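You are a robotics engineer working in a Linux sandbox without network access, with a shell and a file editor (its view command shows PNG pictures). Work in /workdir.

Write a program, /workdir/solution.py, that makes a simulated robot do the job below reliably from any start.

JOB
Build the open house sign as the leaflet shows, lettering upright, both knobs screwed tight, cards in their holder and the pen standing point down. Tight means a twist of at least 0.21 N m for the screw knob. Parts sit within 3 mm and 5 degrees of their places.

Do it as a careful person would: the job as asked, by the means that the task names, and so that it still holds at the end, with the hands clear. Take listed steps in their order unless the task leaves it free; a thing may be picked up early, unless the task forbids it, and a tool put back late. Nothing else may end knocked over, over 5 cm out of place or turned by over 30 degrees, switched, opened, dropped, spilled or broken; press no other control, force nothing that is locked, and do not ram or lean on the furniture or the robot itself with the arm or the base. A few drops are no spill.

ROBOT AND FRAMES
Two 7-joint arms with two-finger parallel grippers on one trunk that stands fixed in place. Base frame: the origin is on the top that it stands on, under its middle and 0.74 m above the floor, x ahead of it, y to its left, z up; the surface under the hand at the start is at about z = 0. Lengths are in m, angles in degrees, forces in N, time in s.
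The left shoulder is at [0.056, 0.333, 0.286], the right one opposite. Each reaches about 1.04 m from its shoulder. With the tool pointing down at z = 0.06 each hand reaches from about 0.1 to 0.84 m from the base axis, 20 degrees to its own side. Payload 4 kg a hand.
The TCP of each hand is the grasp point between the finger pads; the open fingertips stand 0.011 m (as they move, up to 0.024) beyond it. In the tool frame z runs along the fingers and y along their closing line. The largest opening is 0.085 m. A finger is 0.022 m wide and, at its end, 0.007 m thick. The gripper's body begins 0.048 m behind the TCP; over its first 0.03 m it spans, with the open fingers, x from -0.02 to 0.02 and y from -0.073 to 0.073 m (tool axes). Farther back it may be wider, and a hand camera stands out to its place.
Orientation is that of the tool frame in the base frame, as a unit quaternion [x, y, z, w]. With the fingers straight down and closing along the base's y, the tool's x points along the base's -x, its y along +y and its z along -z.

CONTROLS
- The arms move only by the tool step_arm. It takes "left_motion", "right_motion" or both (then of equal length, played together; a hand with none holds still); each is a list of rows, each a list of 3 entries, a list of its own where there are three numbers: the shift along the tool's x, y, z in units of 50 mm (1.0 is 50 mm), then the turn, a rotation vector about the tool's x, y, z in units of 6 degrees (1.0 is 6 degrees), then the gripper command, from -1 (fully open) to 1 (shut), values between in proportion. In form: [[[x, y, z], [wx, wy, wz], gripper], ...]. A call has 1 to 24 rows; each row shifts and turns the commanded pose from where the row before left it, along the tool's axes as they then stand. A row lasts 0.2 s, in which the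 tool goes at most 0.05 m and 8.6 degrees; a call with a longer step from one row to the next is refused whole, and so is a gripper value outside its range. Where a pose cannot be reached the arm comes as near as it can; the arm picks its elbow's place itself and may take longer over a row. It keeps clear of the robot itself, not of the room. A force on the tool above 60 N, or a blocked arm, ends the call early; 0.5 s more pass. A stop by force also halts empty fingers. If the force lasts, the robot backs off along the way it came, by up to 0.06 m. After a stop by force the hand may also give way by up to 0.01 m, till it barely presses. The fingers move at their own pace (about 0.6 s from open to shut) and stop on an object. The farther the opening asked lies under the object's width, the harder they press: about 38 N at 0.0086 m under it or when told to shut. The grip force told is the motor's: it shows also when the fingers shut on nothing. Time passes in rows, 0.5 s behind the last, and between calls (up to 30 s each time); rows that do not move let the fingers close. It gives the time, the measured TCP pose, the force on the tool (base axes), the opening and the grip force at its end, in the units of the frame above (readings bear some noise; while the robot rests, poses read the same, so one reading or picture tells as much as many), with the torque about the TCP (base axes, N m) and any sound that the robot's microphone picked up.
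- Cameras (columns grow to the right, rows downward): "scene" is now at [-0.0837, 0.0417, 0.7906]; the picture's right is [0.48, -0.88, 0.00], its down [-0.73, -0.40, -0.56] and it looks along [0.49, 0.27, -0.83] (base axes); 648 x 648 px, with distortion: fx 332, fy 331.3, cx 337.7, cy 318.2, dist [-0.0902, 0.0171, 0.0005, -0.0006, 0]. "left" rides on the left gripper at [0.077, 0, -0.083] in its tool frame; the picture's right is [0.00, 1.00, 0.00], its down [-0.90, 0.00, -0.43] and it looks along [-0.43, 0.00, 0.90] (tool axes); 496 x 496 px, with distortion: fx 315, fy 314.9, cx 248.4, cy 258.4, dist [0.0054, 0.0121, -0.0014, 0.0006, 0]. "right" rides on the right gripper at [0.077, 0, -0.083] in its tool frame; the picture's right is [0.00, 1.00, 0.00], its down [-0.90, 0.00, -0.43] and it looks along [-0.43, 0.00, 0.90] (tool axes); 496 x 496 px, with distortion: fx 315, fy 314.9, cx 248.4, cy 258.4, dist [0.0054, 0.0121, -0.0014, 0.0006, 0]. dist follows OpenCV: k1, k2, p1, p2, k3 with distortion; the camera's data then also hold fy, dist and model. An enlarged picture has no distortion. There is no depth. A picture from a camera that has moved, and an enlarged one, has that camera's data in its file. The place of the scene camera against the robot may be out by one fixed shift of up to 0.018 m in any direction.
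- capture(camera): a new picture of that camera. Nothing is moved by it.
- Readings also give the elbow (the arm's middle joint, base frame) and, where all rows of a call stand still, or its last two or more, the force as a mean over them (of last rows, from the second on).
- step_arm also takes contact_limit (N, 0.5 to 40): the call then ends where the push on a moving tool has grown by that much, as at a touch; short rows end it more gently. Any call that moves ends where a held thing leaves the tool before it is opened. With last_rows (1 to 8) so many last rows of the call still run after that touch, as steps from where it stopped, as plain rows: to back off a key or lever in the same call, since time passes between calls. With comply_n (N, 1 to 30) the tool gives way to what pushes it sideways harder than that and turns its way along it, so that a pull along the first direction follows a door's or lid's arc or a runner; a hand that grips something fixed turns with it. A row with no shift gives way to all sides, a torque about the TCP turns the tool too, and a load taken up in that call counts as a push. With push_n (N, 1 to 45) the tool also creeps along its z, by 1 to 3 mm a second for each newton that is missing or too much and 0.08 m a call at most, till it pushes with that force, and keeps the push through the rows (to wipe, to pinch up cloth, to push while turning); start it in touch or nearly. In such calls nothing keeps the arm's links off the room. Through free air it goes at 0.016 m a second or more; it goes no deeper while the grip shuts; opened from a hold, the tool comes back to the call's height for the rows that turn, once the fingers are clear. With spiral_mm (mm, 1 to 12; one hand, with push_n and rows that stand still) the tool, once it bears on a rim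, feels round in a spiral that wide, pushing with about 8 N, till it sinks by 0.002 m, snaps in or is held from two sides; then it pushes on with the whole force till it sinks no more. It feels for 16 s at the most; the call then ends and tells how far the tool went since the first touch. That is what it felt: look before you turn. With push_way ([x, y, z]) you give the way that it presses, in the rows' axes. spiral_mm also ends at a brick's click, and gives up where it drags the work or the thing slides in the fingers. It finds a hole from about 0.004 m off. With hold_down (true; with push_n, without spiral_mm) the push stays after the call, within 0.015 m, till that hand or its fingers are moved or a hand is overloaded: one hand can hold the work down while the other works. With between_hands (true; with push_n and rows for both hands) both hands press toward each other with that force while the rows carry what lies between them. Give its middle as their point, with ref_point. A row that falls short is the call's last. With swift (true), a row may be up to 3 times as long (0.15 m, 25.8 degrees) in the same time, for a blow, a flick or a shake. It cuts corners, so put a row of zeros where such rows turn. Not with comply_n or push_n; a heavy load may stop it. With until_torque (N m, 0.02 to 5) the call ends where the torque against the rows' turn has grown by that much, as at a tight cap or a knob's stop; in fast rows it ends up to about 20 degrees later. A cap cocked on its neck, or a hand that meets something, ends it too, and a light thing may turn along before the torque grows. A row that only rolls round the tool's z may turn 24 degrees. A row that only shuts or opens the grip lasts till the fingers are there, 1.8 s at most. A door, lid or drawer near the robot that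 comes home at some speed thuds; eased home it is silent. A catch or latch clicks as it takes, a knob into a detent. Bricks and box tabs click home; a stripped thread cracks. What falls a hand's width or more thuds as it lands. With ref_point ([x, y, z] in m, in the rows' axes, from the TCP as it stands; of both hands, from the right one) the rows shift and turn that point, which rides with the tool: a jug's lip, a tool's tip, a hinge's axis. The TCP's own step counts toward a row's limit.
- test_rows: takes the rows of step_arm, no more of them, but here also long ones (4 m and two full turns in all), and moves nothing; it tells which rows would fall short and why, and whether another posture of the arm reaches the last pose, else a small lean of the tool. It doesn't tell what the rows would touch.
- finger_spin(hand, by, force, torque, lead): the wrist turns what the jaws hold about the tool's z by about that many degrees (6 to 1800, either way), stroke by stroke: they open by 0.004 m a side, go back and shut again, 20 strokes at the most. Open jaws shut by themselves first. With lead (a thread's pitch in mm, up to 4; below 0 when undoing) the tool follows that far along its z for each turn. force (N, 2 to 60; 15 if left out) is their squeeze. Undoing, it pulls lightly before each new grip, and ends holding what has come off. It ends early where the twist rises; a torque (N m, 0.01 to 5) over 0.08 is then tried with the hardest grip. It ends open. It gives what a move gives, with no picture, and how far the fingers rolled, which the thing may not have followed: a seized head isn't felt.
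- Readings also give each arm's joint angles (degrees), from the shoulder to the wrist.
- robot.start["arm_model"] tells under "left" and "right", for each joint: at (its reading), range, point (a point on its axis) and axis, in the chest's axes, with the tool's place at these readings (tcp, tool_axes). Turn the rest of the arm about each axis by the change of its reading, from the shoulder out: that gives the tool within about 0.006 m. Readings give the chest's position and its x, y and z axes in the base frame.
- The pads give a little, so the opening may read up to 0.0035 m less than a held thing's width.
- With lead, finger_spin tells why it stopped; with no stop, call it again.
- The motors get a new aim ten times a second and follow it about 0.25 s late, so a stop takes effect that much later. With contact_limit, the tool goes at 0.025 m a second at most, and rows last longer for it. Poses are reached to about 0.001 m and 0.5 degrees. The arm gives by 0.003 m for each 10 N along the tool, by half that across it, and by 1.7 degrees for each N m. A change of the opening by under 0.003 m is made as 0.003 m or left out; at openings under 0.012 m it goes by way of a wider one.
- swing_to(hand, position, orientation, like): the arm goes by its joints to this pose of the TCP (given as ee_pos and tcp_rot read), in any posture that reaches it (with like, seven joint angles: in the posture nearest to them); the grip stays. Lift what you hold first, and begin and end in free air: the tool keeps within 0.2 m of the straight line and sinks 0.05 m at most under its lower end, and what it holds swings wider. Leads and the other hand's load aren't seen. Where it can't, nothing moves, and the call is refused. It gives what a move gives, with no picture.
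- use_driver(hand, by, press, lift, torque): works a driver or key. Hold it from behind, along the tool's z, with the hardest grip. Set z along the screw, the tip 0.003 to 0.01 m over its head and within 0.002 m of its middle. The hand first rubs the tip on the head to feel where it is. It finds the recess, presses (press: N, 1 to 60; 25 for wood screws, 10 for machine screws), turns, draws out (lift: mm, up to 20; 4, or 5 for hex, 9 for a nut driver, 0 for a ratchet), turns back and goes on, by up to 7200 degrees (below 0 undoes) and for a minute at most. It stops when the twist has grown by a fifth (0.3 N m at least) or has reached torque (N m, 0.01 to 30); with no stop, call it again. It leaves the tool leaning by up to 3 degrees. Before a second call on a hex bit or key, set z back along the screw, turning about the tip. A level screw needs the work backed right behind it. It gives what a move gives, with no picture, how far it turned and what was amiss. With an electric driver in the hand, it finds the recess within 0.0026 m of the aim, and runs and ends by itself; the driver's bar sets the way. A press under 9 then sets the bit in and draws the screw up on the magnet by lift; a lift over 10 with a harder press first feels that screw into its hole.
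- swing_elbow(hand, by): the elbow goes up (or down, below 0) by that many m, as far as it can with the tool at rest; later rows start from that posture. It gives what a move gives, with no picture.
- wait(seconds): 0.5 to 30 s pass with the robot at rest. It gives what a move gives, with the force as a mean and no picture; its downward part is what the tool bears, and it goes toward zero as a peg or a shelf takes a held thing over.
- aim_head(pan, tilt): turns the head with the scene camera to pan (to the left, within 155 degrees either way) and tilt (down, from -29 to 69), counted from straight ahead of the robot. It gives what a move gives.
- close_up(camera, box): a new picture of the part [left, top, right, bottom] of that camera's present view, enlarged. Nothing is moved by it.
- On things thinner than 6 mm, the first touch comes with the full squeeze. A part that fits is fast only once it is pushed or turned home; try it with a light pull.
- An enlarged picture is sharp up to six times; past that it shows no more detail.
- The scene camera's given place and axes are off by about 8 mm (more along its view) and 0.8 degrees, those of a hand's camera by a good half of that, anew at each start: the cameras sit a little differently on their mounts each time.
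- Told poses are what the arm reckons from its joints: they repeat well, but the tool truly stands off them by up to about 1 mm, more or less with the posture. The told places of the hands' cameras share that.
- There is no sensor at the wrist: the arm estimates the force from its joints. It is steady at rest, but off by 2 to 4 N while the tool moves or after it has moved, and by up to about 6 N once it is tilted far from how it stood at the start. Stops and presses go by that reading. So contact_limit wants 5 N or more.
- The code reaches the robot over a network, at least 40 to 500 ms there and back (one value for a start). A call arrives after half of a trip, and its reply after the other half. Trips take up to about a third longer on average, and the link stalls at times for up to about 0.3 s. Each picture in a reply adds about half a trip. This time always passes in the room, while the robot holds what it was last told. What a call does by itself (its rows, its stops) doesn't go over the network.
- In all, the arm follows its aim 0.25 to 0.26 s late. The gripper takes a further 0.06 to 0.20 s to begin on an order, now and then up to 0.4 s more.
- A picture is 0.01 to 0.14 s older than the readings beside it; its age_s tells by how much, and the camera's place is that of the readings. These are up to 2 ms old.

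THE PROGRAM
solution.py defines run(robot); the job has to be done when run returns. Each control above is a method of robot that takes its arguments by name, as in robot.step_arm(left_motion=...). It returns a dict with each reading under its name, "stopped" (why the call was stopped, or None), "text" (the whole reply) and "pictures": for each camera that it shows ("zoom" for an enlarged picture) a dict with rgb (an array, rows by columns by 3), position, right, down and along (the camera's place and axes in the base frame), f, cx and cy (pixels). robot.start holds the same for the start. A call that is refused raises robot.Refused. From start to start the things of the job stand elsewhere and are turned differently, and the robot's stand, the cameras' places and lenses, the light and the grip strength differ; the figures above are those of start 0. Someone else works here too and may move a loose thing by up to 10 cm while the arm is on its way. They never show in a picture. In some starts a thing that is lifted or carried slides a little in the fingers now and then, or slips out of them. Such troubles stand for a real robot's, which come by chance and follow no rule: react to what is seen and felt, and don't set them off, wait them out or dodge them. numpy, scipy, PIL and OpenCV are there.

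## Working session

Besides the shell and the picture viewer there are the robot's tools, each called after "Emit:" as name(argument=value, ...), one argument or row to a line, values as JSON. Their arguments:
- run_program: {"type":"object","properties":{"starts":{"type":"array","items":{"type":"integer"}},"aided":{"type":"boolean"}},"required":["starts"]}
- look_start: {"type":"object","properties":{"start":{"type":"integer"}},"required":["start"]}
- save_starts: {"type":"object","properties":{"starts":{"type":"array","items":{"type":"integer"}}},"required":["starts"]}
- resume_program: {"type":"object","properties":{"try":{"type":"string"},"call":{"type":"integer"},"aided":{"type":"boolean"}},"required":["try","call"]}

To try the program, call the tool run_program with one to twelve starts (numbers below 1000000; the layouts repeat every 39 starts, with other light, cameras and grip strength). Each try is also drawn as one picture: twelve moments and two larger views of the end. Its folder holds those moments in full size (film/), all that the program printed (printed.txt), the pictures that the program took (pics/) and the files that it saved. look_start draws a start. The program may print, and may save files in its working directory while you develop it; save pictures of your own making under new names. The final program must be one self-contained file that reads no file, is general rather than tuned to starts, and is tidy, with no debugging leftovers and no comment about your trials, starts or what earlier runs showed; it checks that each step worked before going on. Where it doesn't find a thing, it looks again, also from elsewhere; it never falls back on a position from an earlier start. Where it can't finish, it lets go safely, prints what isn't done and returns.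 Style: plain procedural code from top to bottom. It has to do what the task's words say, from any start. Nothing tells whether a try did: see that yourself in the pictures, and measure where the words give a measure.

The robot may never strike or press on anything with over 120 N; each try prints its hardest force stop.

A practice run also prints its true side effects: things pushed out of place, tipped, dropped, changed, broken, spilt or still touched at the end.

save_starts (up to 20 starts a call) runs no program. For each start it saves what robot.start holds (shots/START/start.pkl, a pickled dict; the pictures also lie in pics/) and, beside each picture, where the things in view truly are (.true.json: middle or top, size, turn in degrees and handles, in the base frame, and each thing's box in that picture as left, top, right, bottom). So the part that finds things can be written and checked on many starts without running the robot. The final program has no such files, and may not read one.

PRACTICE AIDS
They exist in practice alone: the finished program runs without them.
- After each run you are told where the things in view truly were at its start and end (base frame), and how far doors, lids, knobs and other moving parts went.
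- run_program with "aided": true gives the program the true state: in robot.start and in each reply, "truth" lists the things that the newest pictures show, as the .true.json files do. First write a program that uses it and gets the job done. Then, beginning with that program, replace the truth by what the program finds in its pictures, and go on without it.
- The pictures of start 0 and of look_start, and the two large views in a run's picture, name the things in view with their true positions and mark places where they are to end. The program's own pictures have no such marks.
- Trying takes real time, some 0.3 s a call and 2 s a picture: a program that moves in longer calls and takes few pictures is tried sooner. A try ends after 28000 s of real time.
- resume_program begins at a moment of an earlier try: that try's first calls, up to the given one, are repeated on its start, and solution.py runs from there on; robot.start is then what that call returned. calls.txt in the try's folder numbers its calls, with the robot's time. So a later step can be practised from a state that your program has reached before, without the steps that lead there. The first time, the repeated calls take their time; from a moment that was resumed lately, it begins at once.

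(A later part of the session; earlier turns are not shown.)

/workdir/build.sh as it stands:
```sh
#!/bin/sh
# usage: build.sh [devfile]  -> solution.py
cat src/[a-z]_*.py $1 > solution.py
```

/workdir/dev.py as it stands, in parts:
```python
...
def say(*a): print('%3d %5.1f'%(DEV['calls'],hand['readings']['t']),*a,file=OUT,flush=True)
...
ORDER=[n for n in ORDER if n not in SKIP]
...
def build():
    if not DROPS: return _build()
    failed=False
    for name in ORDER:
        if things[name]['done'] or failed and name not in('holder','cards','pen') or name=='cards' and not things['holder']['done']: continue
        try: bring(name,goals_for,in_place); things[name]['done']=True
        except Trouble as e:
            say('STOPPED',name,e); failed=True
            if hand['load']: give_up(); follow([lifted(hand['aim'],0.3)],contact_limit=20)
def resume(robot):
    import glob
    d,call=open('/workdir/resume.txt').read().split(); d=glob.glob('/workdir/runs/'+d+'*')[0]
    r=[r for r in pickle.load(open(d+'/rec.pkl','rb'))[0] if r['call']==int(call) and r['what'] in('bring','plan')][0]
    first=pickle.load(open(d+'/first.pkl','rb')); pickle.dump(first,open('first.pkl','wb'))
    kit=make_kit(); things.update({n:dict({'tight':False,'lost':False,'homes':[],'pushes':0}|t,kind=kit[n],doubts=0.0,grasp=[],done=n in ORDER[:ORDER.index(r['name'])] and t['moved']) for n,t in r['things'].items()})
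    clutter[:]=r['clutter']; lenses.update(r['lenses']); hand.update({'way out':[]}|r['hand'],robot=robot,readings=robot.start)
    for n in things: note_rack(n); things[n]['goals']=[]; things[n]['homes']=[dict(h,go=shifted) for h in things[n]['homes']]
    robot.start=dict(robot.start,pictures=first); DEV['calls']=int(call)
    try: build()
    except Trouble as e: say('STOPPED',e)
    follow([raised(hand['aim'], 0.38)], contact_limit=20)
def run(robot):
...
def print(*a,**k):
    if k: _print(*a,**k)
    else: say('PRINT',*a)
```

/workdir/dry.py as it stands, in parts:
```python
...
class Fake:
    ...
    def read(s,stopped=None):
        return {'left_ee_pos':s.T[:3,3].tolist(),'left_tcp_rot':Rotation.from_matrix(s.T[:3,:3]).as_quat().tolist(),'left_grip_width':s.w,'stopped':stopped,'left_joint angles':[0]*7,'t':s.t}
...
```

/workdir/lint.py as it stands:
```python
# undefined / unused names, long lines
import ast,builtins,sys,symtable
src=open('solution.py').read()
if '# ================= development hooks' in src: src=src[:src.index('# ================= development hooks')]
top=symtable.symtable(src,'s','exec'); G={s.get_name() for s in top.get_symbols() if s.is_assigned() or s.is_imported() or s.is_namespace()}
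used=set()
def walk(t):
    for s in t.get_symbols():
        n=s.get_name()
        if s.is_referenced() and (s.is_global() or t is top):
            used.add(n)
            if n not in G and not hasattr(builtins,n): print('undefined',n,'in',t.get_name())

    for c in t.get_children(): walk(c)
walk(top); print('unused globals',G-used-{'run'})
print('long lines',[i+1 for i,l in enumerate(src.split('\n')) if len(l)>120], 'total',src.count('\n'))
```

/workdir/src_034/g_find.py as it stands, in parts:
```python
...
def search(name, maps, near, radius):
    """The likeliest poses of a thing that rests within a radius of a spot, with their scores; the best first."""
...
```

```bash
cd /workdir && cat sl2.py | head -30; python sl2.py 2>&1 | tail -50
```

```text
import glob,re,collections
seen=set(); lifts=collections.Counter(); slips=collections.Counter()
for d in sorted(glob.glob('runs/0[0-3]*')):
    try: L=open(d+'/log.txt').read().splitlines()
    except: continue
    st=d.split('start')[-1]; name=None; ev=[]; k=0
    for i,l in enumerate(L):
        m=re.search(r'=== bring (.*)',l)
        if m: name=m[1]
        if 'grip 0.000' in l and name: lifts[name.split()[-1] if name.split()[-1] in('knob','post') else name]+=1; k+=1; c0=int(l.split()[0])
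        if 'held thing left' in l and 'stop:' in l:
            ev.append('%s#%d+%d row%s'%(name,k,int(l.split()[0])-c0,re.search(r'row (\d+)',l)[1])); slips[name.split()[-1] if name.split()[-1] in('knob','post') else name]+=1
    if ev: print(d[5:],ev)
print(lifts,slips)
010_start7 ['first knob#2+4 row3']
014_start7 ['first knob#2+4 row5']
023_start51 ['second knob#2+3 row9', 'second knob#12+3 row4']
023_start54 ['second knob#2+1 row3']
023_start66 ['blue strip#10+2 row4']
023_start7 ['green strip#6+3 row4']
024_start51 ['second knob#4+3 row17']
024_start54 ['green strip#6+1 row3']
024_start66 ['first knob#2+2 row2', 'second knob#5+3 row4']
024_start67 ['green strip#6+1 row3', 'green strip#7+14 row2', 'first knob#11+3 row11']
026_start105 ['first knob#11+2 row2', 'first knob#14+1 row3', 'second knob#16+3 row11']
026_start79 ['cards#14+3 row5']
026_start80 ['second knob#2+1 row3', 'rail#10+1 row3']
027_start130 ['first knob#1+1 row3', 'second knob#5+2 row1', 'first post#12+64 row1']
027_start90 ['first post#1+3 row5']
028_start175 ['cards#13+1 row3']
028_start177 ['first knob#2+4 row4', 'second knob#13+2 row1']
028_start192 ['first knob#1+2 row13', 'holder#14+3 row11']
030_start192 ['holder#1+3 row10']
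032_start236 ['first knob#1+3 row20', 'cards#15+10 row1']
032_start237 ['second knob#11+3 row11']
032_start254 ['green strip#6+1 row3', 'first knob#11+3 row10']
032_start262 ['blue strip#8+1 row3', 'cards#14+3 row15']
033_start273 ['second knob#2+3 row8', 'cards#15+3 row9', 'cards#16+1 row3']
033_start279 ['first knob#2+3 row13', 'second knob#6+3 row1']
033_start284 ['blue strip#10+1 row5']
033_start287 ['first knob#2+5 row6', 'second knob#4+3 row5']
033_start292 ['cards#13+3 row12', 'cards#14+2 row3']
033_start294 ['rail#10+2 row4', 'second knob#13+2 row2']
034_start284 ['first knob#2+2 row1']
Traceback (most recent call last):
  File "/workdir/sl2.py", line 12, in <module>
    ev.append('%s#%d+%d row%s'%(name,k,int(l.split()[0])-c0,re.search(r'row (\d+)',l)[1])); slips[name.split()[-1] if name.split()[-1] in('knob','post') else name]+=1
                                                            ~~~~~~~~~~~~~~~~~~~~~~~~~^^^
TypeError: 'NoneType' object is not subscriptable
```

```bash
cd /workdir && sed -i "s/re.search(r'row (\\\\d+)',l)\[1\]/(re.search(r'row (\\\\d+)',l) or '??')[1]/" sl2.py && python sl2.py | tail -8; python - <<'E'
import glob,re,numpy as np
for d in sorted(glob.glob('/workdir/runs/0[23]*')):
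    try: L=open(d+'/log.txt').read().splitlines()
    except: continue
    if int(d.split('/')[-1][:3])<26: continue
    name=None; first=False; ev=[]
    for l in L:
        m=re.search(r'=== bring (.*)',l)
        if m: name=m[1]
        if 'grip 0.000' in l: first=True
        m=re.search(r'load moved \[(.*?)\]',l)
        if m and first:
            v=np.array(m[1].split(),float); first=False
            if abs(v[2])>3 or np.abs(v[3:]).max()>6: ev.append('%s %s'%(name,v.tolist()))
    if ev: print(d[14:],ev)
E
```

```text
033_start294 ['rail#10+2 row4', 'second knob#13+2 row2']
034_start284 ['first knob#2+2 row1']
034_start286 ['first knob#2+4 row?', 'blue strip#9+1 row3']
034_start297 ['first knob#1+1 row3']
034_start298 ['green strip#7+1 row3', 'first knob#12+2 row1']
034_start302 ['blue strip#9+1 row3']
034_start309 ['first knob#1+2 row10', 'blue strip#13+1 row3']
Counter({'knob': 502, 'post': 206, 'cards': 115, 'green strip': 112, 'holder': 109, 'blue strip': 105, 'red panel': 97, 'pen': 95, 'rail': 76}) Counter({'knob': 32, 'cards': 8, 'blue strip': 6, 'green strip': 6, 'rail': 2, 'post': 2, 'holder': 2})
026_start105 ['first knob [-3.6, 0.4, -1.4, -0.0, 9.9, 0.3]', 'holder [-3.6, 0.2, 4.7, 0.0, 0.1, 0.6]', 'pen [-0.5, 0.2, -3.4, 0.1, -0.8, -0.1]']
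026_start106 ['first knob [-3.0, -0.0, -2.2, 0.0, -11.0, 0.0]', 'second knob [1.8, -0.0, -4.0, 0.0, -9.5, 0.1]']
026_start78 ['holder [-2.2, 0.1, 3.6, -0.1, -0.7, 0.1]']
026_start90 ['second knob [7.4, 0.2, 5.1, 0.0, -29.7, -0.0]']
027_start123 ['pen [1.1, 0.2, 5.4, 0.1, 0.1, -0.0]']
028_start175 ['second knob [0.8, 0.6, 4.5, -0.1, -0.1, 0.0]']
028_start180 ['first knob [-4.2, -0.4, 3.5, -0.0, -0.8, -0.0]']
028_start182 ['first knob [0.8, -0.1, 6.3, -0.0, -20.0, 0.0]']
030_start192 ['pen [-0.3, 0.7, -3.1, 0.5, 0.8, 0.1]']
032_start235 ['second knob [3.9, 0.3, -0.7, -0.1, -9.5, -0.1]']
032_start237 ['second knob [-8.8, 0.2, 7.3, 0.0, 11.6, 0.0]', 'cards [1.0, 0.1, 3.8, 0.3, -0.3, -0.1]']
032_start246 ['second knob [-6.9, -0.4, 10.0, 0.0, -0.2, 0.0]']
032_start254 ['second knob [-2.9, 0.2, 6.5, -0.0, -10.0, -0.0]']
032_start259 ['second knob [0.2, -0.2, 1.6, -0.1, -9.7, 0.3]', 'second knob [-4.4, 0.4, 0.5, -0.1, 10.5, 0.1]', 'first post [0.5, 1.2, -3.5, 0.0, -0.5, -0.1]', 'second post [-4.0, 1.2, 5.8, 0.2, -0.8, 0.3]']
032_start262 ['first knob [-5.9, 0.5, 4.6, 0.0, 10.3, 0.0]']
032_start267 ['first knob [-5.3, 0.0, 7.1, -0.0, -0.8, -0.0]']
033_start259 ['second knob [7.9, 0.1, 9.4, -0.0, -29.9, 0.1]', 'second knob [-14.8, -0.2, 8.1, 0.0, 30.1, -0.0]', 'second knob [-2.0, -0.1, 6.4, -0.0, -20.4, -0.0]']
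033_start277 ['pen [1.6, -0.4, 5.1, 0.5, 3.0, -0.3]']
033_start286 ['first knob [-3.0, 0.2, 3.3, 0.0, -0.3, 0.0]']
033_start287 ['red panel [1.5, 0.0, 5.2, -0.7, -0.1, -0.0]']
033_start291 ['red panel [-1.0, -0.1, 5.9, 0.6, 0.0, -0.0]', 'second knob [1.2, 0.2, 9.5, -0.1, 1.2, 0.0]']
033_start292 ['second knob [-3.7, 0.1, -1.8, 0.0, 19.7, -0.0]']
033_start294 ['first knob [-4.4, 0.2, 9.1, 0.0, -10.2, -0.0]']
034_start259 ['first knob [-5.4, 0.2, 2.3, 0.3, 10.3, -0.3]', 'second knob [4.5, 0.2, 8.6, -0.0, -30.0, 0.0]', 'red panel [-2.4, 0.7, -4.8, 0.3, 0.1, 0.6]', 'red panel [-7.3, 0.4, -5.0, 0.3, 0.0, 0.7]', 'red panel [-6.3, 0.8, -4.5, 0.3, 0.0, 0.3]', 'red panel [-8.2, 0.4, -5.2, 0.2, -0.2, 0.6]', 'red panel [4.8, 0.6, -4.4, 0.2, 0.1, 0.4]', 'red panel [-7.8, 0.3, -3.9, 0.3, 0.1, 0.7]', 'red panel [4.1, 0.4, -5.2, 0.2, 0.4, 0.3]', 'red panel [1.5, 1.6, -4.2, 0.6, -0.0, 0.8]', 'red panel [-3.0, 0.5, -4.8, 0.2, -0.1, 0.7]', 'red panel [-6.9, 0.4, -4.0, 0.3, 0.0, 0.7]']
034_start284 ['first knob [-9.3, 0.1, 7.7, 0.0, 20.7, 0.0]']
034_start295 ['pen [0.4, 0.3, -5.0, -0.0, -1.3, 0.0]']
034_start298 ['pen [-0.5, 0.6, -3.6, 0.3, -0.5, -0.2]']
034_start299 ['first knob [-1.5, 0.1, 3.3, 0.0, -11.0, 0.0]', 'pen [-1.0, 0.3, -3.7, -0.2, -0.1, 0.2]']
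034_start300 ['first knob [-12.7, 0.3, 11.5, -0.0, 30.3, 0.0]', 'first knob [-12.8, 0.2, 11.7, -0.0, 29.4, -0.0]', 'first knob [-13.0, 0.3, 11.5, -0.0, 30.0, -0.0]']
034_start301 ['first knob [-1.3, 0.1, 4.3, -0.0, -9.5, -0.0]']
034_start302 ['first knob [-13.0, 0.0, 9.5, -0.2, 30.2, 0.2]']
034_start309 ['blue strip [1.4, -0.3, 4.0, -0.4, 0.6, 0.0]', 'holder [6.5, -0.4, 4.1, -0.3, -3.2, -0.3]']
```

```bash
cd /workdir && sed -i "s/            if hand\['load'\]: give_up(); follow/            if hand['load']: give_up(); follow/" dev.py && python - <<'E'
s=open('/workdir/dev.py').read()
s=s.replace("""    try: build()
    except Trouble as e: say('STOPPED',e)
""","""    ORDER[:]=ORDER[:ORDER.index(r['name'])+1]
    try: build()
    except Trouble as e: say('STOPPED',e)
""")
open('/workdir/dev.py','w').write(s)
E
./build.sh dev.py; python lint.py; echo "034_start302 373" > resume.txt; sed -n 370,378p runs/034_start302/calls.txt | cut -c1-150
```

```text
unused globals {'hand_balls'}
long lines [] total 2202
370 799.9 s step_arm
371 801.4 s wait
372 801.9 s close_up
373 802.6 s close_up
374 815.9 s step_arm
375 817.4 s wait
376 817.9 s close_up
377 819.4 s step_arm
378 820.5 s step_arm
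```

Emit:
resume_program(
  try="034_start302",
  call=373,
  aided=true,
)

```text
start 302: the program ran to its end; ended at 1551 s after 407 calls; force stops 0; side effects: none; picture: runs/035_start302/film.png
truly, at the start (base frame, m): grooved post middle [0.455, 0.64, 0.101], turned -90.0 degrees; grooved post middle [0.455, 0.55, 0.101], turned 90.0 degrees; green sign strip middle [0.325, 0.595, 0.023], turned -90.0 degrees; red sign panel middle [0.39, 0.595, 0.051], turned -90.0 degrees; blue sign strip middle [0.26, 0.595, 0.023], turned -90.0 degrees; cap rail middle [0.43, 0.34, 0.025], turned -90.0 degrees; card holder middle [0.239, 0.041, 0.022], turned -108.0 degrees; business card pack middle [0.413, 0.022, 0.034], turned 58.0 degrees; guest pen middle [0.425, 0.105, 0.072], turned -90.0 degrees; screw knob middle [0.174, 0.262, 0.015], turned 29.0 degrees; screw knob middle [0.511, 0.162, 0.016], turned 23.0 degrees; sign parts board middle [0.355, 0.34, 0.017], turned -90.0 degrees; sign base middle [0.295, 0.34, 0.021], turned -90.0 degrees; sign leaflet middle [0.658, 0.227, 0.133], turned -94.0 degrees; studio microphone middle [0.45, -0.238, 0.069], turned -90.0 degrees
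truly, at the end (base frame, m): grooved post middle [0.33, 0.438, 0.109], turned -90.0 degrees; grooved post middle [0.33, 0.242, 0.109], turned 90.0 degrees; green sign strip middle [0.331, 0.339, 0.049], turned -90.0 degrees; red sign panel middle [0.331, 0.34, 0.107], turned -90.0 degrees; blue sign strip middle [0.331, 0.339, 0.165], turned 90.0 degrees; cap rail middle [0.43, 0.34, 0.025], turned -90.0 degrees; card holder middle [0.239, 0.041, 0.022], turned -108.0 degrees; business card pack middle [0.413, 0.022, 0.034], turned 58.0 degrees; guest pen middle [0.425, 0.105, 0.072], turned -90.0 degrees; screw knob middle [0.266, -0.071, 0.019], turned -149.0 degrees; screw knob middle [0.457, 0.179, 0.027], turned 21.0 degrees; wiring chart middle [0.678, -0.55, 0.188], turned -90.0 degrees; sign base middle [0.295, 0.34, 0.021], turned -90.0 degrees; sign parts board middle [0.355, 0.34, 0.017], turned -90.0 degrees; desk camera middle [0.45, -0.363, 0.051], turned -90.0 degrees
```

```bash
cd /workdir && ls runs/035_start302 && ./lq 035_start302 0 2000 | cut -c1-175 | head -120
```

```text
calls.txt
end.pkl
film
film.png
first.pkl
log.txt
pics
printed.txt
rec.pkl
solution.py
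373 802.6 === bring blue strip
373 802.6 NOT IN PLACE blue strip [ -79.9  333.4 -139.    -0.1  -90.    -0.1]
373 802.6 plan blue strip cost 38.1 tool (0.236 0.731 0.036 lean 0 cam 90) grasp [24.7 59.  15. ] w30  to [0.226, 0.734, 0.003] t90 2.1s
376 810.2    fit blue strip pic 376 n 1 sh 0.84 p 0.74 (0.2361 0.6725 0.0110 y179.8 t90.0) err[ 1.1 -1.5  0. ] T[y-90 t90] 
376 810.2 plan blue strip cost 33.7 tool (0.236 0.731 0.036 lean 0 cam 90) grasp [24.7 59.  15. ] w30  to [0.226, 0.734, 0.003] t90 0.0s
381 819.5 grip 0.000 -> 0.0300 30.5
386 826.8    fit blue strip pic 385 n 1 sh 0.73 p 0.85 (0.2251 0.7496 0.0316 y89.6 t90.0) err[ 0.1 -1.4 -0.4] T[y179 t90] 
386 826.8 load moved [-0.6  0.1  0.5 -0.   0.2  0.2] host shift [0. 0. 0. 0. 0. 0.] w 0.03
389 833.1 lowered short -1.1 feel [0. 0. 0.] off [-0.61  0.31] (0.284 0.749 0.024 lean 3 cam 0) F [-0.5, -0.4, 0.5]
390 834.5 grip 0.039 -> 0.0389 0.4
394 837.6    fit blue strip pic 393 n 21 sh 0.89 p 0.69 (0.2257 0.7484 0.0030 y90.1 t90.0) err[-0.3 -1.6  0. ] T[y180 t90] 
394 837.6 NOT IN PLACE blue strip [-104.6  394.6 -147.   -69.2  -69.3  -69.2]
394 837.6 plan blue strip cost 19.4 tool (0.221 0.748 0.028 lean 36 cam 0) grasp [24.7 -5.1 15. ] w30  to [0.26, 0.529, 0.101] t90 2.1s
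400 854.2    fit blue strip pic 400 n 1 sh 0.93 p 0.68 (0.2253 0.7489 0.0030 y90.1 t90.0) err[-0.7 -1.1  0. ] T[y180 t90] 
400 854.2 plan blue strip cost 15.2 tool (0.220 0.749 0.028 lean 36 cam 0) grasp [24.7 -5.1 15. ] w30  to [0.26, 0.529, 0.101] t90 0.0s
406 865.3 grip 0.000 -> 0.0300 31.0
414 878.8    fit blue strip pic 413 n 1 sh 0.92 p 0.64 (0.2586 0.5435 0.1267 y90.1 t90.4) err[-0.4 -0.5 -1.3] T[y80 t90] 
414 878.8 load moved [ 0.4  0.   2.4 -0.  -1.   0.1] host shift [0. 0. 0. 0. 0. 0.] w 0.03
418 886.7 lowered short 9.1 feel [0. 0. 0.] off [-0.13 -0.18] (0.283 0.544 0.117 lean 53 cam 0) F [-0.5, -0.5, -1.5]
422 889.5    fit blue strip pic 421 n 1 sh 0.92 p 0.62 (0.2605 0.5431 0.1273 y90.0 t90.0) err[-0.5 -0.9 -1.7] T[y180 t90] 
422 889.5 load moved [-0.1 -0.   0.5 -0.   0.5  0. ] host shift [0. 0. 0. 0. 0. 0.] w 0.03
426 897.3 lowered short 9.0 feel [0. 0. 0.] off [0.44 0.11] (0.284 0.544 0.117 lean 54 cam -0) F [-1.2, -2.3, -2.0]
430 900.2    fit blue strip pic 429 n 1 sh 0.94 p 0.62 (0.2613 0.5434 0.1273 y90.0 t90.2) err[-0.7 -0.6 -1.7] T[y170 t90] 
430 900.2 load moved [-0.3 -0.   0.2 -0.   0.3  0. ] host shift [0. 0. 0. 0. 0. 0.] w 0.03
434 908.1 lowered short 8.9 feel [1.2 0.  0. ] off [0.52 0.19] (0.285 0.544 0.117 lean 54 cam -0) F [0.7, -2.0, -0.4]
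438 911.0    fit blue strip pic 437 n 1 sh 0.93 p 0.62 (0.2613 0.5434 0.1272 y90.0 t90.3) err[-0.7 -0.6 -0.8] T[y172 t90] 
438 911.0 load moved [-0.3 -0.   0.1 -0.   0.4  0. ] host shift [0. 0. 0. 0. 0. 0.] w 0.03
442 919.1 lowered short 8.7 feel [-1.2 -0.  -0. ] off [-0.8   0.07] (0.284 0.544 0.117 lean 54 cam 0) F [-0.6, -1.1, -2.0]
446 921.9    fit blue strip pic 445 n 1 sh 0.92 p 0.62 (0.2604 0.5435 0.1279 y90.0 t90.1) err[-0.6 -0.5 -1.1] T[y180 t90] 
446 921.9 load moved [-0.2  0.  -0.1 -0.   0.5  0. ] host shift [0. 0. 0. 0. 0. 0.] w 0.03
450 930.0 lowered short 8.8 feel [0.  1.2 0. ] off [ 0.07 -1.25] (0.285 0.543 0.116 lean 55 cam 0) F [-0.5, -0.9, -1.9]
454 932.8    fit blue strip pic 453 n 1 sh 0.92 p 0.62 (0.2614 0.5420 0.1280 y90.1 t90.2) err[-0.6 -1.  -1. ] T[y170 t90] 
454 932.8 load moved [-0.2 -0.  -0.1 -0.   0.4  0. ] host shift [0. 0. 0. 0. 0. 0.] w 0.03
458 941.0 lowered short 8.8 feel [-0.  -1.2 -0. ] off [-0.17  1.48] (0.284 0.545 0.116 lean 55 cam 0) F [-0.8, -1.8, -1.9]
459 942.3 TROUBLE in put : the blue strip does not go in
461 945.1 PRINT the blue strip does not go in; trying again
465 947.7    fit blue strip pic 464 n 1 sh 0.93 p 0.62 (0.2607 0.5433 0.1283 y90.1 t89.8) err[-1.3 -0.7 -0.7] T[y-168 t90] 
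465 947.7 load moved [-0.2  0.  -0.1  0.   0.7  0. ] host shift [0. 0. 0. 0. 0. 0.] w 0.03
469 955.8 lowered short 8.9 feel [0. 0. 0.] off [0.68 0.46] (0.285 0.544 0.116 lean 56 cam 1) F [-1.7, 0.9, -2.1]
473 958.7    fit blue strip pic 472 n 1 sh 0.90 p 0.62 (0.2613 0.5436 0.1275 y90.1 t89.7) err[-0.7 -0.4 -1.5] T[y-160 t90] 
473 958.7 load moved [-0.3 -0.  -0.1 -0.   0.5  0. ] host shift [0. 0. 0. 0. 0. 0.] w 0.03
477 966.6 lowered short 9.1 feel [0. 0. 0.] off [-0.32 -0.46] (0.285 0.543 0.116 lean 56 cam -0) F [-0.2, 0.0, -0.7]
481 969.4    fit blue strip pic 480 n 1 sh 0.90 p 0.62 (0.2605 0.5439 0.1277 y90.0 t90.4) err[-1.5 -1.1 -1.3] T[y161 t90] 
481 969.4 load moved [-0.2 -0.  -0.   0.   0.4  0. ] host shift [0. 0. 0. 0. 0. 0.] w 0.03
485 977.5 lowered short 8.9 feel [1.2 0.  0. ] off [ 0.31 -0.03] (0.285 0.544 0.116 lean 57 cam 0) F [-0.7, -1.6, -0.9]
489 980.3    fit blue strip pic 488 n 1 sh 0.91 p 0.63 (0.2622 0.5433 0.1276 y90.1 t90.1) err[-0.8 -0.7 -1.4] T[y-179 t90] 
489 980.3 load moved [-0.2  0.  -0.3 -0.   0.8  0. ] host shift [0. 0. 0. 0. 0. 0.] w 0.03
493 988.4 lowered short 8.9 feel [-1.2 -0.  -0. ] off [-0.69  0.26] (0.284 0.544 0.115 lean 58 cam 0) F [1.2, -1.4, -1.6]
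497 991.2    fit blue strip pic 496 n 1 sh 0.89 p 0.64 (0.2601 0.5436 0.1278 y90.0 t90.0) err[-0.9 -0.4 -1.2] T[y-173 t90] 
497 991.2 load moved [-0.2 -0.  -0.  -0.   0.4  0. ] host shift [0. 0. 0. 0. 0. 0.] w 0.03
501 999.2 lowered short 9.2 feel [0.  1.2 0. ] off [ 0.65 -1.13] (0.286 0.543 0.115 lean 58 cam 0) F [1.3, -1.5, -1.3]
505 1002.1    fit blue strip pic 504 n 1 sh 0.90 p 0.62 (0.2611 0.5419 0.1274 y90.0 t90.0) err[-0.9 -1.1 -1.6] T[y-176 t90] 
505 1002.1 load moved [-0.3 -0.  -0.  -0.   0.5  0. ] host shift [0. 0. 0. 0. 0. 0.] w 0.03
509 1010.1 lowered short 9.0 feel [-0.  -1.2 -0. ] off [0.05 0.95] (0.285 0.545 0.115 lean 58 cam 0) F [0.7, -0.2, -3.9]
510 1011.6 TROUBLE in put : the blue strip does not go in
512 1014.3 PRINT the blue strip does not go in; trying again
516 1017.0    fit blue strip pic 515 n 1 sh 0.90 p 0.62 (0.2612 0.5435 0.1285 y90.0 t90.4) err[-0.8 -0.5 -0.5] T[y156 t90] 
516 1017.0 load moved [-0.2 -0.  -0.1  0.   0.3  0. ] host shift [0. 0. 0. 0. 0. 0.] w 0.03
520 1024.9 lowered short 9.4 feel [0. 0. 0.] off [0.26 0.18] (0.285 0.544 0.115 lean 59 cam -0) F [2.0, -2.5, -2.8]
524 1027.8    fit blue strip pic 523 n 1 sh 0.90 p 0.62 (0.2613 0.5434 0.1271 y90.0 t90.3) err[-0.7 -0.6 -0.9] T[y168 t90] 
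524 1027.8 load moved [-0.2 -0.  -0.  -0.   0.4  0. ] host shift [0. 0. 0. 0. 0. 0.] w 0.03
528 1035.8 lowered short 9.0 feel [0. 0. 0.] off [-0.06 -0.12] (0.285 0.544 0.115 lean 59 cam 1) F [-0.4, 0.5, -2.0]
532 1038.7    fit blue strip pic 531 n 1 sh 0.90 p 0.62 (0.2606 0.5432 0.1277 y90.0 t89.9) err[-1.4 -0.8 -1.3] T[y-161 t90] 
532 1038.7 load moved [-0.3  0.   0.1  0.   0.4  0. ] host shift [0. 0. 0. 0. 0. 0.] w 0.03
536 1046.6 lowered short 9.2 feel [1.2 0.  0. ] off [0.33 0.06] (0.286 0.544 0.115 lean 59 cam 0) F [-0.1, -2.2, -2.5]
540 1049.4    fit blue strip pic 539 n 1 sh 0.92 p 0.63 (0.2614 0.5434 0.1279 y90.0 t90.1) err[-1.6 -0.6 -1.1] T[y-177 t90] 
540 1049.4 load moved [-0.2 -0.   0.   0.   0.3  0. ] host shift [0. 0. 0. 0. 0. 0.] w 0.03
544 1057.4 lowered short 9.2 feel [-1.2 -0.  -0. ] off [-0.97 -0.02] (0.284 0.544 0.114 lean 60 cam 0) F [0.4, -1.0, -2.5]
545 1057.4    stop: step_arm stopped in row 2 (left hand): the held thing left the tool; the commanded pose is now the measured one F [-0.4, -0.2, -3.4] w 0.0
546 1060.5 TROUBLE in move : the arm was stopped: stopped in row 2 (left hand): the held thing left the tool; the commanded pose is now the measured one
548 1063.2 PRINT the arm was stopped: stopped in row 2 (left hand): the held thing left the tool; the commanded pose is now the measured one; trying again
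557 1077.2    fit blue strip pic 553 n 22 sh 0.77 p 0.83 (0.1609 0.5414 0.0130 y90.3 t89.2) err[ 0.9 -1.6  1. ] T[y-180 t90] 
565 1099.5    fit blue strip pic 561 n 21 sh 0.75 p 0.82 (0.1605 0.5417 0.0109 y90.5 t86.5) err[ 0.5 -1.3 -1.1] T[y-180 t90] 
565 1099.5 NOT IN PLACE blue strip [-169.1  188.4 -137.1  -72.1   63.3   65.1]
565 1099.5 plan blue strip cost 14.9 tool (0.171 0.542 0.036 lean 47 cam 2) grasp [-21.9 -12.7  15. ] w30  to [0.26, 0.579, 0.101] t90 2.1s
568 1117.5    fit blue strip pic 568 n 1 sh 0.64 p 0.78 (0.1608 0.5427 0.0131 y90.7 t89.1) err[ 0.8 -0.3  1.1] T[y-180 t90] 
568 1117.5 plan blue strip cost 10.4 tool (0.171 0.542 0.036 lean 47 cam 2) grasp [-21.9 -12.7  15. ] w30  to [0.26, 0.579, 0.101] t90 0.0s
573 1127.3 grip 0.000 -> 0.0300 30.8
577 1136.9 TROUBLE in move : the arm fell short of its aim
578 1138.4 PRINT the arm fell short of its aim; trying again
582 1141.3    fit blue strip pic 581 n 1 sh 0.61 p 0.32 (0.2626 0.6417 0.1311 y90.1 t91.5) err[-0.4 10.7 32.1] T[y-94 t113] 
582 1141.3 load moved [ 3.5 -0.  -3.2  0.   9.1  0. ] host shift [0. 0. 0. 0. 0. 0.] w 0.034
583 1141.3    stop: step_arm stopped in row 5 (left hand): the held thing left the tool; the commanded pose is now the measured one F [-0.9, 0.2, -4.2] w 0.0
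584 1149.0 TROUBLE in move : the arm was stopped: stopped in row 5 (left hand): the held thing left the tool; the commanded pose is now the measured one
586 1152.4 PRINT the arm was stopped: stopped in row 5 (left hand): the held thing left the tool; the commanded pose is now the measured one; trying again
595 1165.6    fit blue strip pic 591 n 22 sh 0.80 p 0.85 (0.2404 0.7203 0.0215 y-97.8 t4.2) err[-0.6 -0.7 -0.5] T[y-98 t176] 
602 1183.5    fit blue strip pic 598 n 22 sh 0.62 p 0.88 (0.2390 0.7084 0.0225 y-98.1 t3.5) err[ -2.  -12.6   0.5] T[y-98 t176] 
602 1183.5 NOT IN PLACE blue strip [ -89.6  382.1 -113.3  176.1  -12.4    0.3]
602 1183.5 TROUBLE in plan_move : there is no way to grip the blue strip
602 1183.5 push blue strip (0.258 0.717 0.054 lean 0 cam -8) [-53.46   7.6    0.  ] 2.3s
614 1216.8    fit blue strip pic 610 n 22 sh 0.62 p 0.66 (0.2210 0.7227 0.0085 y170.8 t89.5) err[ 1.  -1.3 -0.5] T[y-99 t89] 
621 1234.2    fit blue strip pic 617 n 22 sh 0.68 p 0.75 (0.2203 0.7226 0.0093 y-9.0 t88.3) err[ 0.3 -1.4  0.3] T[y-99 t89] 
621 1234.2 NOT IN PLACE blue strip [-124.7  386.2 -142.7  115.1   -5.4  126. ]
621 1234.2 plan blue strip cost 36.0 tool (0.220 0.735 0.033 lean 6 cam 81) grasp [ 24.7 -11.   15. ] w30  to [0.226, 0.764, 0.003] t90 1.9s
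624 1258.1    fit blue strip pic 624 n 1 sh 0.86 p 0.72 (0.2208 0.7232 0.0087 y-9.0 t84.6) err[ 0.8 -0.8 -0.3] T[y-99 t89] 
624 1258.1 plan blue strip cost 31.6 tool (0.220 0.736 0.033 lean 6 cam 81) grasp [ 24.7 -11.   15. ] w30  to [0.226, 0.764, 0.003] t90 0.0s
629 1267.4 grip 0.000 -> 0.0300 30.5
634 1274.1    fit blue strip pic 633 n 1 sh 0.93 p 0.76 (0.2269 0.7482 0.0311 y-90.4 t89.6) err[-0.1 -0.8 -0.9] T[y180 t93] 
634 1274.1 load moved [ 0.7  0.3 -0.1  0.  -0.2  0.3] host shift [0. 0. 0. 0. 0. 0.] w 0.03
636 1279.1 grip 0.039 -> 0.0389 0.1
640 1282.2    fit blue strip pic 639 n 21 sh 0.89 p 0.71 (0.2271 0.7469 0.0030 y-90.0 t90.0) err[ 0.1 -1.1  0. ] T[y180 t90] 
640 1282.2 NOT IN PLACE blue strip [-103.2  423.1 -147.    69.3  -69.3   69.3]
640 1282.2 plan blue strip cost 19.7 tool (0.222 0.747 0.028 lean 36 cam -0) grasp [24.7  5.1 15. ] w30  to [0.26, 0.579, 0.101] t90 1.8s
646 1298.4    fit blue strip pic 646 n 1 sh 0.92 p 0.76 (0.2267 0.7471 0.0030 y-90.0 t90.0) err[-0.3 -0.9  0. ] T[y180 t90] 
646 1298.4 plan blue strip cost 15.5 tool (0.222 0.747 0.028 lean 36 cam 0) grasp [24.7  5.1 15. ] w30  to [0.26, 0.579, 0.101] t90 0.0s
651 1307.9 grip 0.000 -> 0.0300 30.8
660 1326.9    fit blue strip pic 659 n 1 sh 0.74 p 0.94 (0.2646 0.5940 0.1263 y90.0 t90.6) err[ 0.6  0.  -0.7] T[y128 t90] 
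660 1326.9 load moved [-1.3  0.2  4.3  0.1 -0.8 -0.1] host shift [0. 0. 0. 0. 0. 0.] w 0.03
664 1337.9 lowered short 9.6 feel [0. 0. 0.] off [0.03 0.23] (0.237 0.594 0.117 lean 53 cam 180) F [1.1, 0.5, -2.7]
668 1340.8    fit blue strip pic 667 n 1 sh 0.75 p 0.94 (0.2602 0.5935 0.1269 y90.0 t90.2) err[ 1.2  0.5 -1.1] T[y2 t90] 
668 1340.8 load moved [-0.6  0.  -0.2 -0.   1.5  0. ] host shift [0. 0. 0. 0. 0. 0.] w 0.03
672 1348.7 lowered short 9.5 feel [0. 0. 0.] off [0.42 0.18] (0.238 0.594 0.117 lean 54 cam 179) F [0.3, 2.1, -3.4]
676 1351.6    fit blue strip pic 675 n 1 sh 0.74 p 0.93 (0.2604 0.5936 0.1278 y90.0 t89.9) err[ 0.4  0.6 -0.2] T[y-8 t90] 
676 1351.6 load moved [-0.5  0.  -0.3  0.   1.3 -0. ] host shift [0. 0. 0. 0. 0. 0.] w 0.03
680 1359.7 lowered short 9.7 feel [1.2 0.  0. ] off [-0.51 -0.01] (0.237 0.594 0.116 lean 56 cam 180) F [1.4, 2.1, -4.3]
684 1362.5    fit blue strip pic 683 n 1 sh 0.73 p 0.93 (0.2599 0.5936 0.1279 y90.0 t90.1) err[ 0.9  0.6 -0.1] T[y-1 t90] 
684 1362.5 load moved [-0.6 -0.  -0.4 -0.   1.6  0. ] host shift [0. 0. 0. 0. 0. 0.] w 0.03
688 1370.5 lowered short 9.5 feel [-1.2 -0.  -0. ] off [ 1.02 -0.32] (0.238 0.593 0.115 lean 57 cam 180) F [1.0, 2.2, -5.7]
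692 1373.4    fit blue strip pic 691 n 1 sh 0.74 p 0.93 (0.2612 0.5933 0.1276 y90.0 t90.2) err[ 1.2  0.3 -0.4] T[y0 t90] 
692 1373.4 load moved [-0.  -0.   0.1  0.  -0.2 -0. ] host shift [0. 0. 0. 0. 0. 0.] w 0.03
```

```bash
cd /workdir && ./lq 035_start302 0 2000 | cut -c1-175 | sed -n 121,200p | grep -v "load moved\| fit "; for r in 027_start123 027_start126 034_start309; do echo $r; awk '/plan .*strip.* w30 /{p=1} p&&/lowered short/{print; n++} n>3{exit}' runs/$r/log.txt | cut -c1-150; grep "plan .*strip.* w30 " runs/$r/log.txt | tail -1; done; ls runs/035_start302/pics | sed -n 1,40p | tr '\n' ' '; cat mont.py | head -20
```

```text
696 1381.2 lowered short 9.6 feel [0.  1.2 0. ] off [-0.19  1.53] (0.237 0.595 0.115 lean 57 cam 180) F [2.2, 1.8, -4.8]
701 1384.0    stop: step_arm stopped in row 4 (left hand): the held thing left the tool; the commanded pose is now the measured one F [1.0, 1.4, -4.5] w 0.0
702 1388.8 TROUBLE in move : the arm was stopped: stopped in row 4 (left hand): the held thing left the tool; the commanded pose is now the measured one
704 1391.7 PRINT the arm was stopped: stopped in row 4 (left hand): the held thing left the tool; the commanded pose is now the measured one; trying again
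721 1428.3 NOT IN PLACE blue strip [  18.1  237.4 -117.9  -64.   -73.7  -75.6]
721 1428.3 plan blue strip cost 13.6 tool (0.358 0.591 0.056 lean 46 cam 2) grasp [21.9 12.7 15. ] w30  to [0.26, 0.579, 0.101] t90 2.0s
724 1446.0 plan blue strip cost 9.1 tool (0.358 0.591 0.056 lean 46 cam 2) grasp [21.9 12.7 15. ] w30  to [0.26, 0.579, 0.101] t90 0.0s
729 1455.2 grip 0.000 -> 0.0300 30.6
741 1480.3 lowered short -0.5 feel [0. 0. 0.] off [ 0.12 -0.15] (0.245 0.594 0.113 lean 36 cam -0) F [1.1, -2.6, -2.3]
742 1481.7 grip 0.039 -> 0.0389 0.0
746 1485.8 NOT IN PLACE blue strip [-71.1 239.1 -49.    2.  126.3 126.3]
746 1485.8 plan blue strip cost 2.8 tool (0.260 0.616 0.101 lean 45 cam 88) grasp [ 0.  0. 38.] w6  to [0.33, 0.339, 0.15] t0 0.0s
749 1495.2 plan blue strip cost -1.9 tool (0.261 0.616 0.101 lean 45 cam 88) grasp [ 0.  0. 38.] w6  to [0.33, 0.339, 0.15] t0 0.0s
753 1503.4 grip 0.000 -> 0.0059 29.4
772 1533.4 lowered short -0.8 feel [0. 0. 0.] off [0.35 0.12] (0.331 0.339 0.187 lean 45 cam -90) F [1.2, 0.5, 2.5]
773 1536.8 grip 0.015 -> 0.0148 0.0
777 1540.2 in place blue strip [ 0.6  0.  -0.   0.   0.1 -0. ]
778 1548.9 END cpu 113 pics 97
027_start123
273 466.6 lowered short 10.1 feel [0. 0. 0.] off [0.27 0.15] (0.235 0.645 0.117 lean 53 cam -180) F [-0.1, -0.3, -0.1]
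281 474.2 lowered short 9.9 feel [0. 0. 0.] off [-0.3  -0.18] (0.235 0.645 0.117 lean 54 cam -180) F [0.1, -1.6, -0.2]
289 481.9 lowered short 9.8 feel [1.2 0.  0. ] off [-0.16 -0.02] (0.235 0.645 0.116 lean 55 cam -179) F [0.8, -0.7, 0.3]
297 490.0 lowered short -0.1 feel [-1.2 -0.  -0. ] off [ 0.79 -0.27] (0.236 0.645 0.106 lean 55 cam 180) F [0.5, 1.5, -1.1]
255 435.4 plan blue strip cost 11.3 tool (0.294 0.616 0.053 lean 48 cam -83) grasp [24.7  5.1 15. ] w30  to [0.26, 0.63, 0.101] t90 0.0s
027_start126
303 622.9 lowered short 10.4 feel [0. 0. 0.] off [0.05 0.28] (0.237 0.597 0.116 lean 54 cam 179) F [1.3, -0.8, 2.0]
311 635.4 lowered short 9.9 feel [0. 0. 0.] off [-0.13 -0.38] (0.237 0.596 0.116 lean 54 cam -179) F [2.0, -1.5, 0.4]
319 648.2 lowered short 9.8 feel [1.2 0.  0. ] off [-0.12  0.05] (0.237 0.596 0.116 lean 54 cam 179) F [2.3, -0.7, 1.3]
327 661.2 lowered short 9.5 feel [-1.2 -0.  -0. ] off [0.22 0.11] (0.237 0.596 0.115 lean 56 cam -180) F [2.8, -1.2, 1.0]
287 591.6 plan blue strip cost 9.8 tool (0.190 0.741 0.039 lean 29 cam 176) grasp [24.7  5.1 15. ] w30  to [0.261, 0.581, 0.101] t90 0.0s
034_start309
322 645.9 lowered short 10.1 feel [0. 0. 0.] off [0.29 0.19] (0.302 0.746 0.091 lean 54 cam 180) F [0.8, 0.2, 1.6]
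330 655.5 lowered short 0.6 feel [0. 0. 0.] off [-0.18  0.15] (0.301 0.745 0.082 lean 54 cam -179) F [2.4, 0.3, 2.6]
353 701.0 lowered short -0.8 feel [0. 0. 0.] off [-0.19 -0.48] (0.325 0.742 0.049 lean 35 cam 90) F [-2.1, -0.8, 3.7]
387 757.3 lowered short 0.5 feel [0. 0. 0.] off [0.77 0.97] (0.330 0.447 0.076 lean 9 cam -90) F [1.4, -1.2, 0.5]
305 604.9 plan green strip cost 41.3 tool (0.326 0.464 0.082 lean 19 cam 88) grasp [24.7 18.9 15. ] w30  to [0.325, 0.76, 0.101] t90 0.0s
417_zoom.json 417_zoom.png 420_zoom.json 420_zoom.png 429_zoom.json 429_zoom.png 430_zoom.json 430_zoom.png 438_zoom.json 438_zoom.png 439_zoom.json 439_zoom.png 445_zoom.json 445_zoom.png 459_zoom.json 459_zoom.png 460_zoom.json 460_zoom.png 467_zoom.json 467_zoom.png 468_zoom.json 468_zoom.png 475_zoom.json 475_zoom.png 476_zoom.json 476_zoom.png 483_zoom.json 483_zoom.png 484_zoom.json 484_zoom.png 491_zoom.json 491_zoom.png 493_zoom.json 493_zoom.png 500_zoom.json 500_zoom.png 501_zoom.json 501_zoom.png 511_zoom.json 511_zoom.png import sys,glob
from PIL import Image, ImageDraw
# usage: mont.py out cols size rot files...
out,cols,size,rot=sys.argv[1],int(sys.argv[2]),int(sys.argv[3]),int(sys.argv[4]); fs=sys.argv[5:]
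W=Image.new('RGB',(size*cols,size*((len(fs)+cols-1)//cols)))
for i,f in enumerate(fs):
    m=Image.open(f).convert('RGB').rotate(rot).resize((size,size),Image.LANCZOS); ImageDraw.Draw(m).text((3,3),f.split('/')[-1][:-4],fill=(255,255,0))
    W.paste(m,(size*(i%cols),size*(i//cols)))
W.save(out)
```

```bash
cd /workdir && awk '$1>=568 && $1<=586' runs/035_start302/log.txt | cut -c1-220; sed -n 200,215p runs/035_start302/calls.txt; ls runs/035_start302/pics | grep png | tr '\n' ' '
```

```text
568 1117.5    fit blue strip pic 568 n 1 sh 0.64 p 0.78 (0.1608 0.5427 0.0131 y90.7 t89.1) err[ 0.8 -0.3  1.1] T[y-180 t90] 
568 1117.5 plan blue strip cost 10.4 tool (0.171 0.542 0.036 lean 47 cam 2) grasp [-21.9 -12.7  15. ] w30  to [0.26, 0.579, 0.101] t90 0.0s
573 1127.3 grip 0.000 -> 0.0300 30.8
577 1136.9 TROUBLE in move : the arm fell short of its aim
578 1138.4 PRINT the arm fell short of its aim; trying again
582 1141.3    fit blue strip pic 581 n 1 sh 0.21 p 0.23 (0.2596 0.6415 0.1242 y90.1 t91.5) err[-3.4 10.5 25.2] T[y-94 t113] 
582 1141.3    fit blue strip pic 581 n 60 sh 0.50 p 0.62 (0.2644 0.6417 0.1287 y90.1 t91.5) err[ 1.4 10.7 29.7] T[y-94 t113] 
582 1141.3    fit blue strip pic 581 n 27 sh 0.60 p 0.61 (0.2629 0.6417 0.1312 y90.1 t91.5) err[-0.1 10.7 32.2] T[y-94 t113] 
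582 1141.3    fit blue strip pic 581 n 1 sh 0.61 p 0.32 (0.2626 0.6417 0.1311 y90.1 t91.5) err[-0.4 10.7 32.1] T[y-94 t113] 
582 1141.3 load moved [ 3.5 -0.  -3.2  0.   9.1  0. ] host shift [0. 0. 0. 0. 0. 0.] w 0.034
583 1141.3    stop: step_arm stopped in row 5 (left hand): the held thing left the tool; the commanded pose is now the measured one F [-0.9, 0.2, -4.2] w 0.0
584 1149.0 TROUBLE in move : the arm was stopped: stopped in row 5 (left hand): the held thing left the tool; the commanded pose is now the measured one
586 1152.4 PRINT the arm was stopped: stopped in row 5 (left hand): the held thing left the tool; the commanded pose is now the measured one; trying again
200 446.4 s wait
201 446.8 s close_up
202 447.6 s close_up
203 450.0 s step_arm
204 451.5 s wait
205 453.8 s step_arm
206 455.2 s wait
207 456.6 s step_arm
208 458.6 s step_arm
209 462.3 s step_arm
210 463.8 s wait
211 464.3 s close_up
212 465.0 s close_up
213 468.1 s step_arm
214 472.3 s step_arm
215 473.8 s wait
417_zoom.png 420_zoom.png 429_zoom.png 430_zoom.png 438_zoom.png 439_zoom.png 445_zoom.png 459_zoom.png 460_zoom.png 467_zoom.png 468_zoom.png 475_zoom.png 476_zoom.png 483_zoom.png 484_zoom.png 491_zoom.png 493_zoom.png 500_zoom.png 501_zoom.png 511_zoom.png 512_zoom.png 519_zoom.png 520_zoom.png 527_zoom.png 528_zoom.png 536_zoom.png 537_zoom.png 544_zoom.png 545_zoom.png 552_zoom.png 553_zoom.png 563_zoom.png 564_zoom.png 572_zoom.png 573_zoom.png 580_zoom.png 581_zoom.png 588_zoom.png 589_zoom.png 602_zoom.png 605_zoom.png 606_zoom.png 611_zoom.png 614_zoom.png 615_zoom.png 618_zoom.png 631_zoom.png 632_zoom.png 642_zoom.png 645_zoom.png 646_zoom.png 649_zoom.png 652_zoom.png 653_zoom.png 662_zoom.png 665_zoom.png 666_zoom.png 669_zoom.png 672_zoom.png 673_zoom.png 676_zoom.png 686_zoom.png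 687_zoom.png 692_zoom.png 693_zoom.png 699_zoom.png 712_zoom.png 713_zoom.png 720_zoom.png 722_zoom.png 729_zoom.png 730_zoom.png 737_zoom.png 738_zoom.png 745_zoom.png 746_zoom.png 753_zoom.png 754_zoom.png 763_zoom.png 767_zoom.png 768_zoom.png 772_zoom.png 775_zoom.png 776_zoom.png 779_zoom.png 791_zoom.png 792_zoom.png 800_zoom.png 801_zoom.png 804_zoom.png 817_zoom.png 818_zoom.png 823_zoom.png 824_zoom.png 827_zoom.png 828_zoom.png 832_zoom.png 833_zoom.png 835_left.png 836_scene.png 
```

```bash
cd /workdir && python mont.py a.png 3 600 0 runs/035_start302/pics/429_zoom.png runs/035_start302/pics/430_zoom.png runs/035_start302/pics/438_zoom.png
```

```text
(no output)
```

View /workdir/a.png

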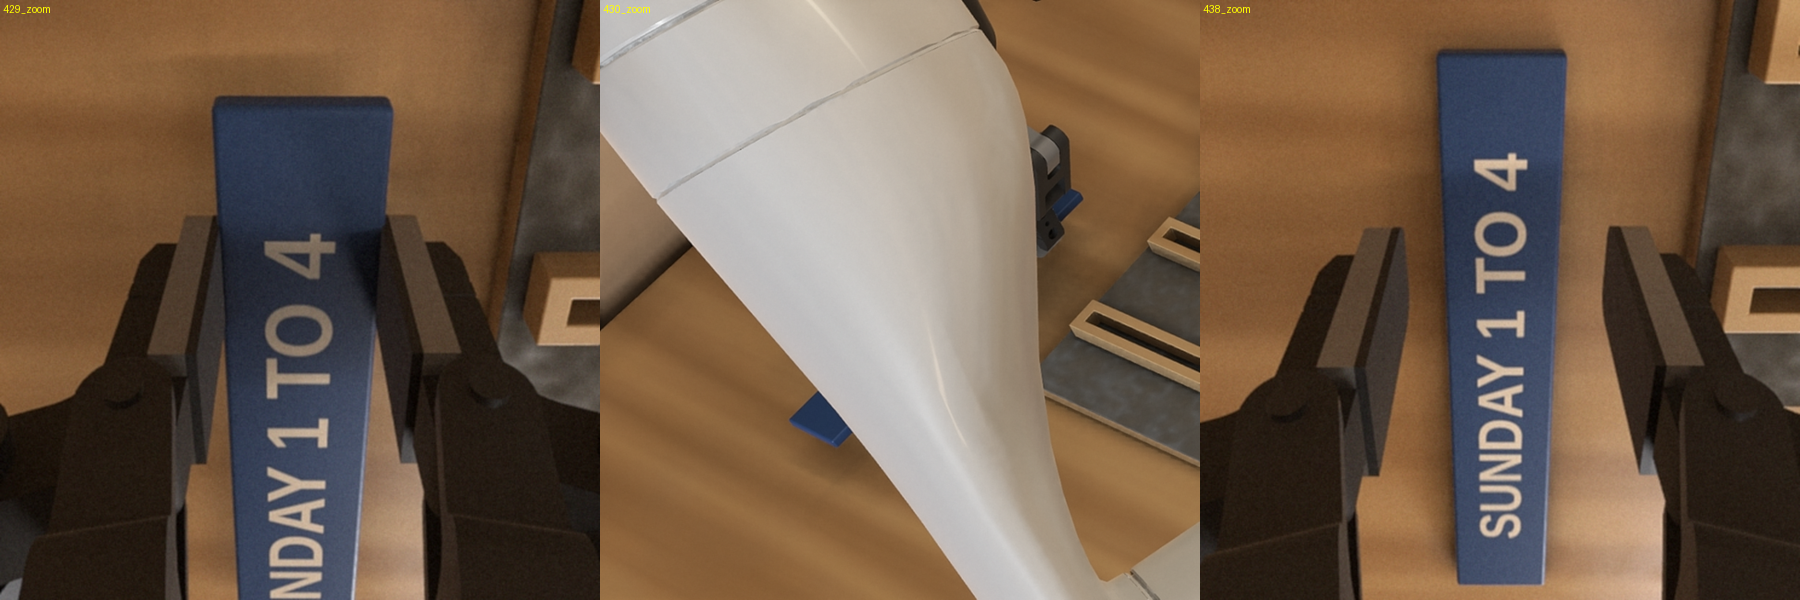

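```bash
cd /workdir && python mont.py a.png 3 620 0 runs/035_start302/pics/459_zoom.png runs/035_start302/pics/460_zoom.png runs/035_start302/pics/467_zoom.png runs/035_start302/pics/631_zoom.png runs/035_start302/pics/632_zoom.png runs/035_start302/pics/712_zoom.png
```

```text
(no output)
```

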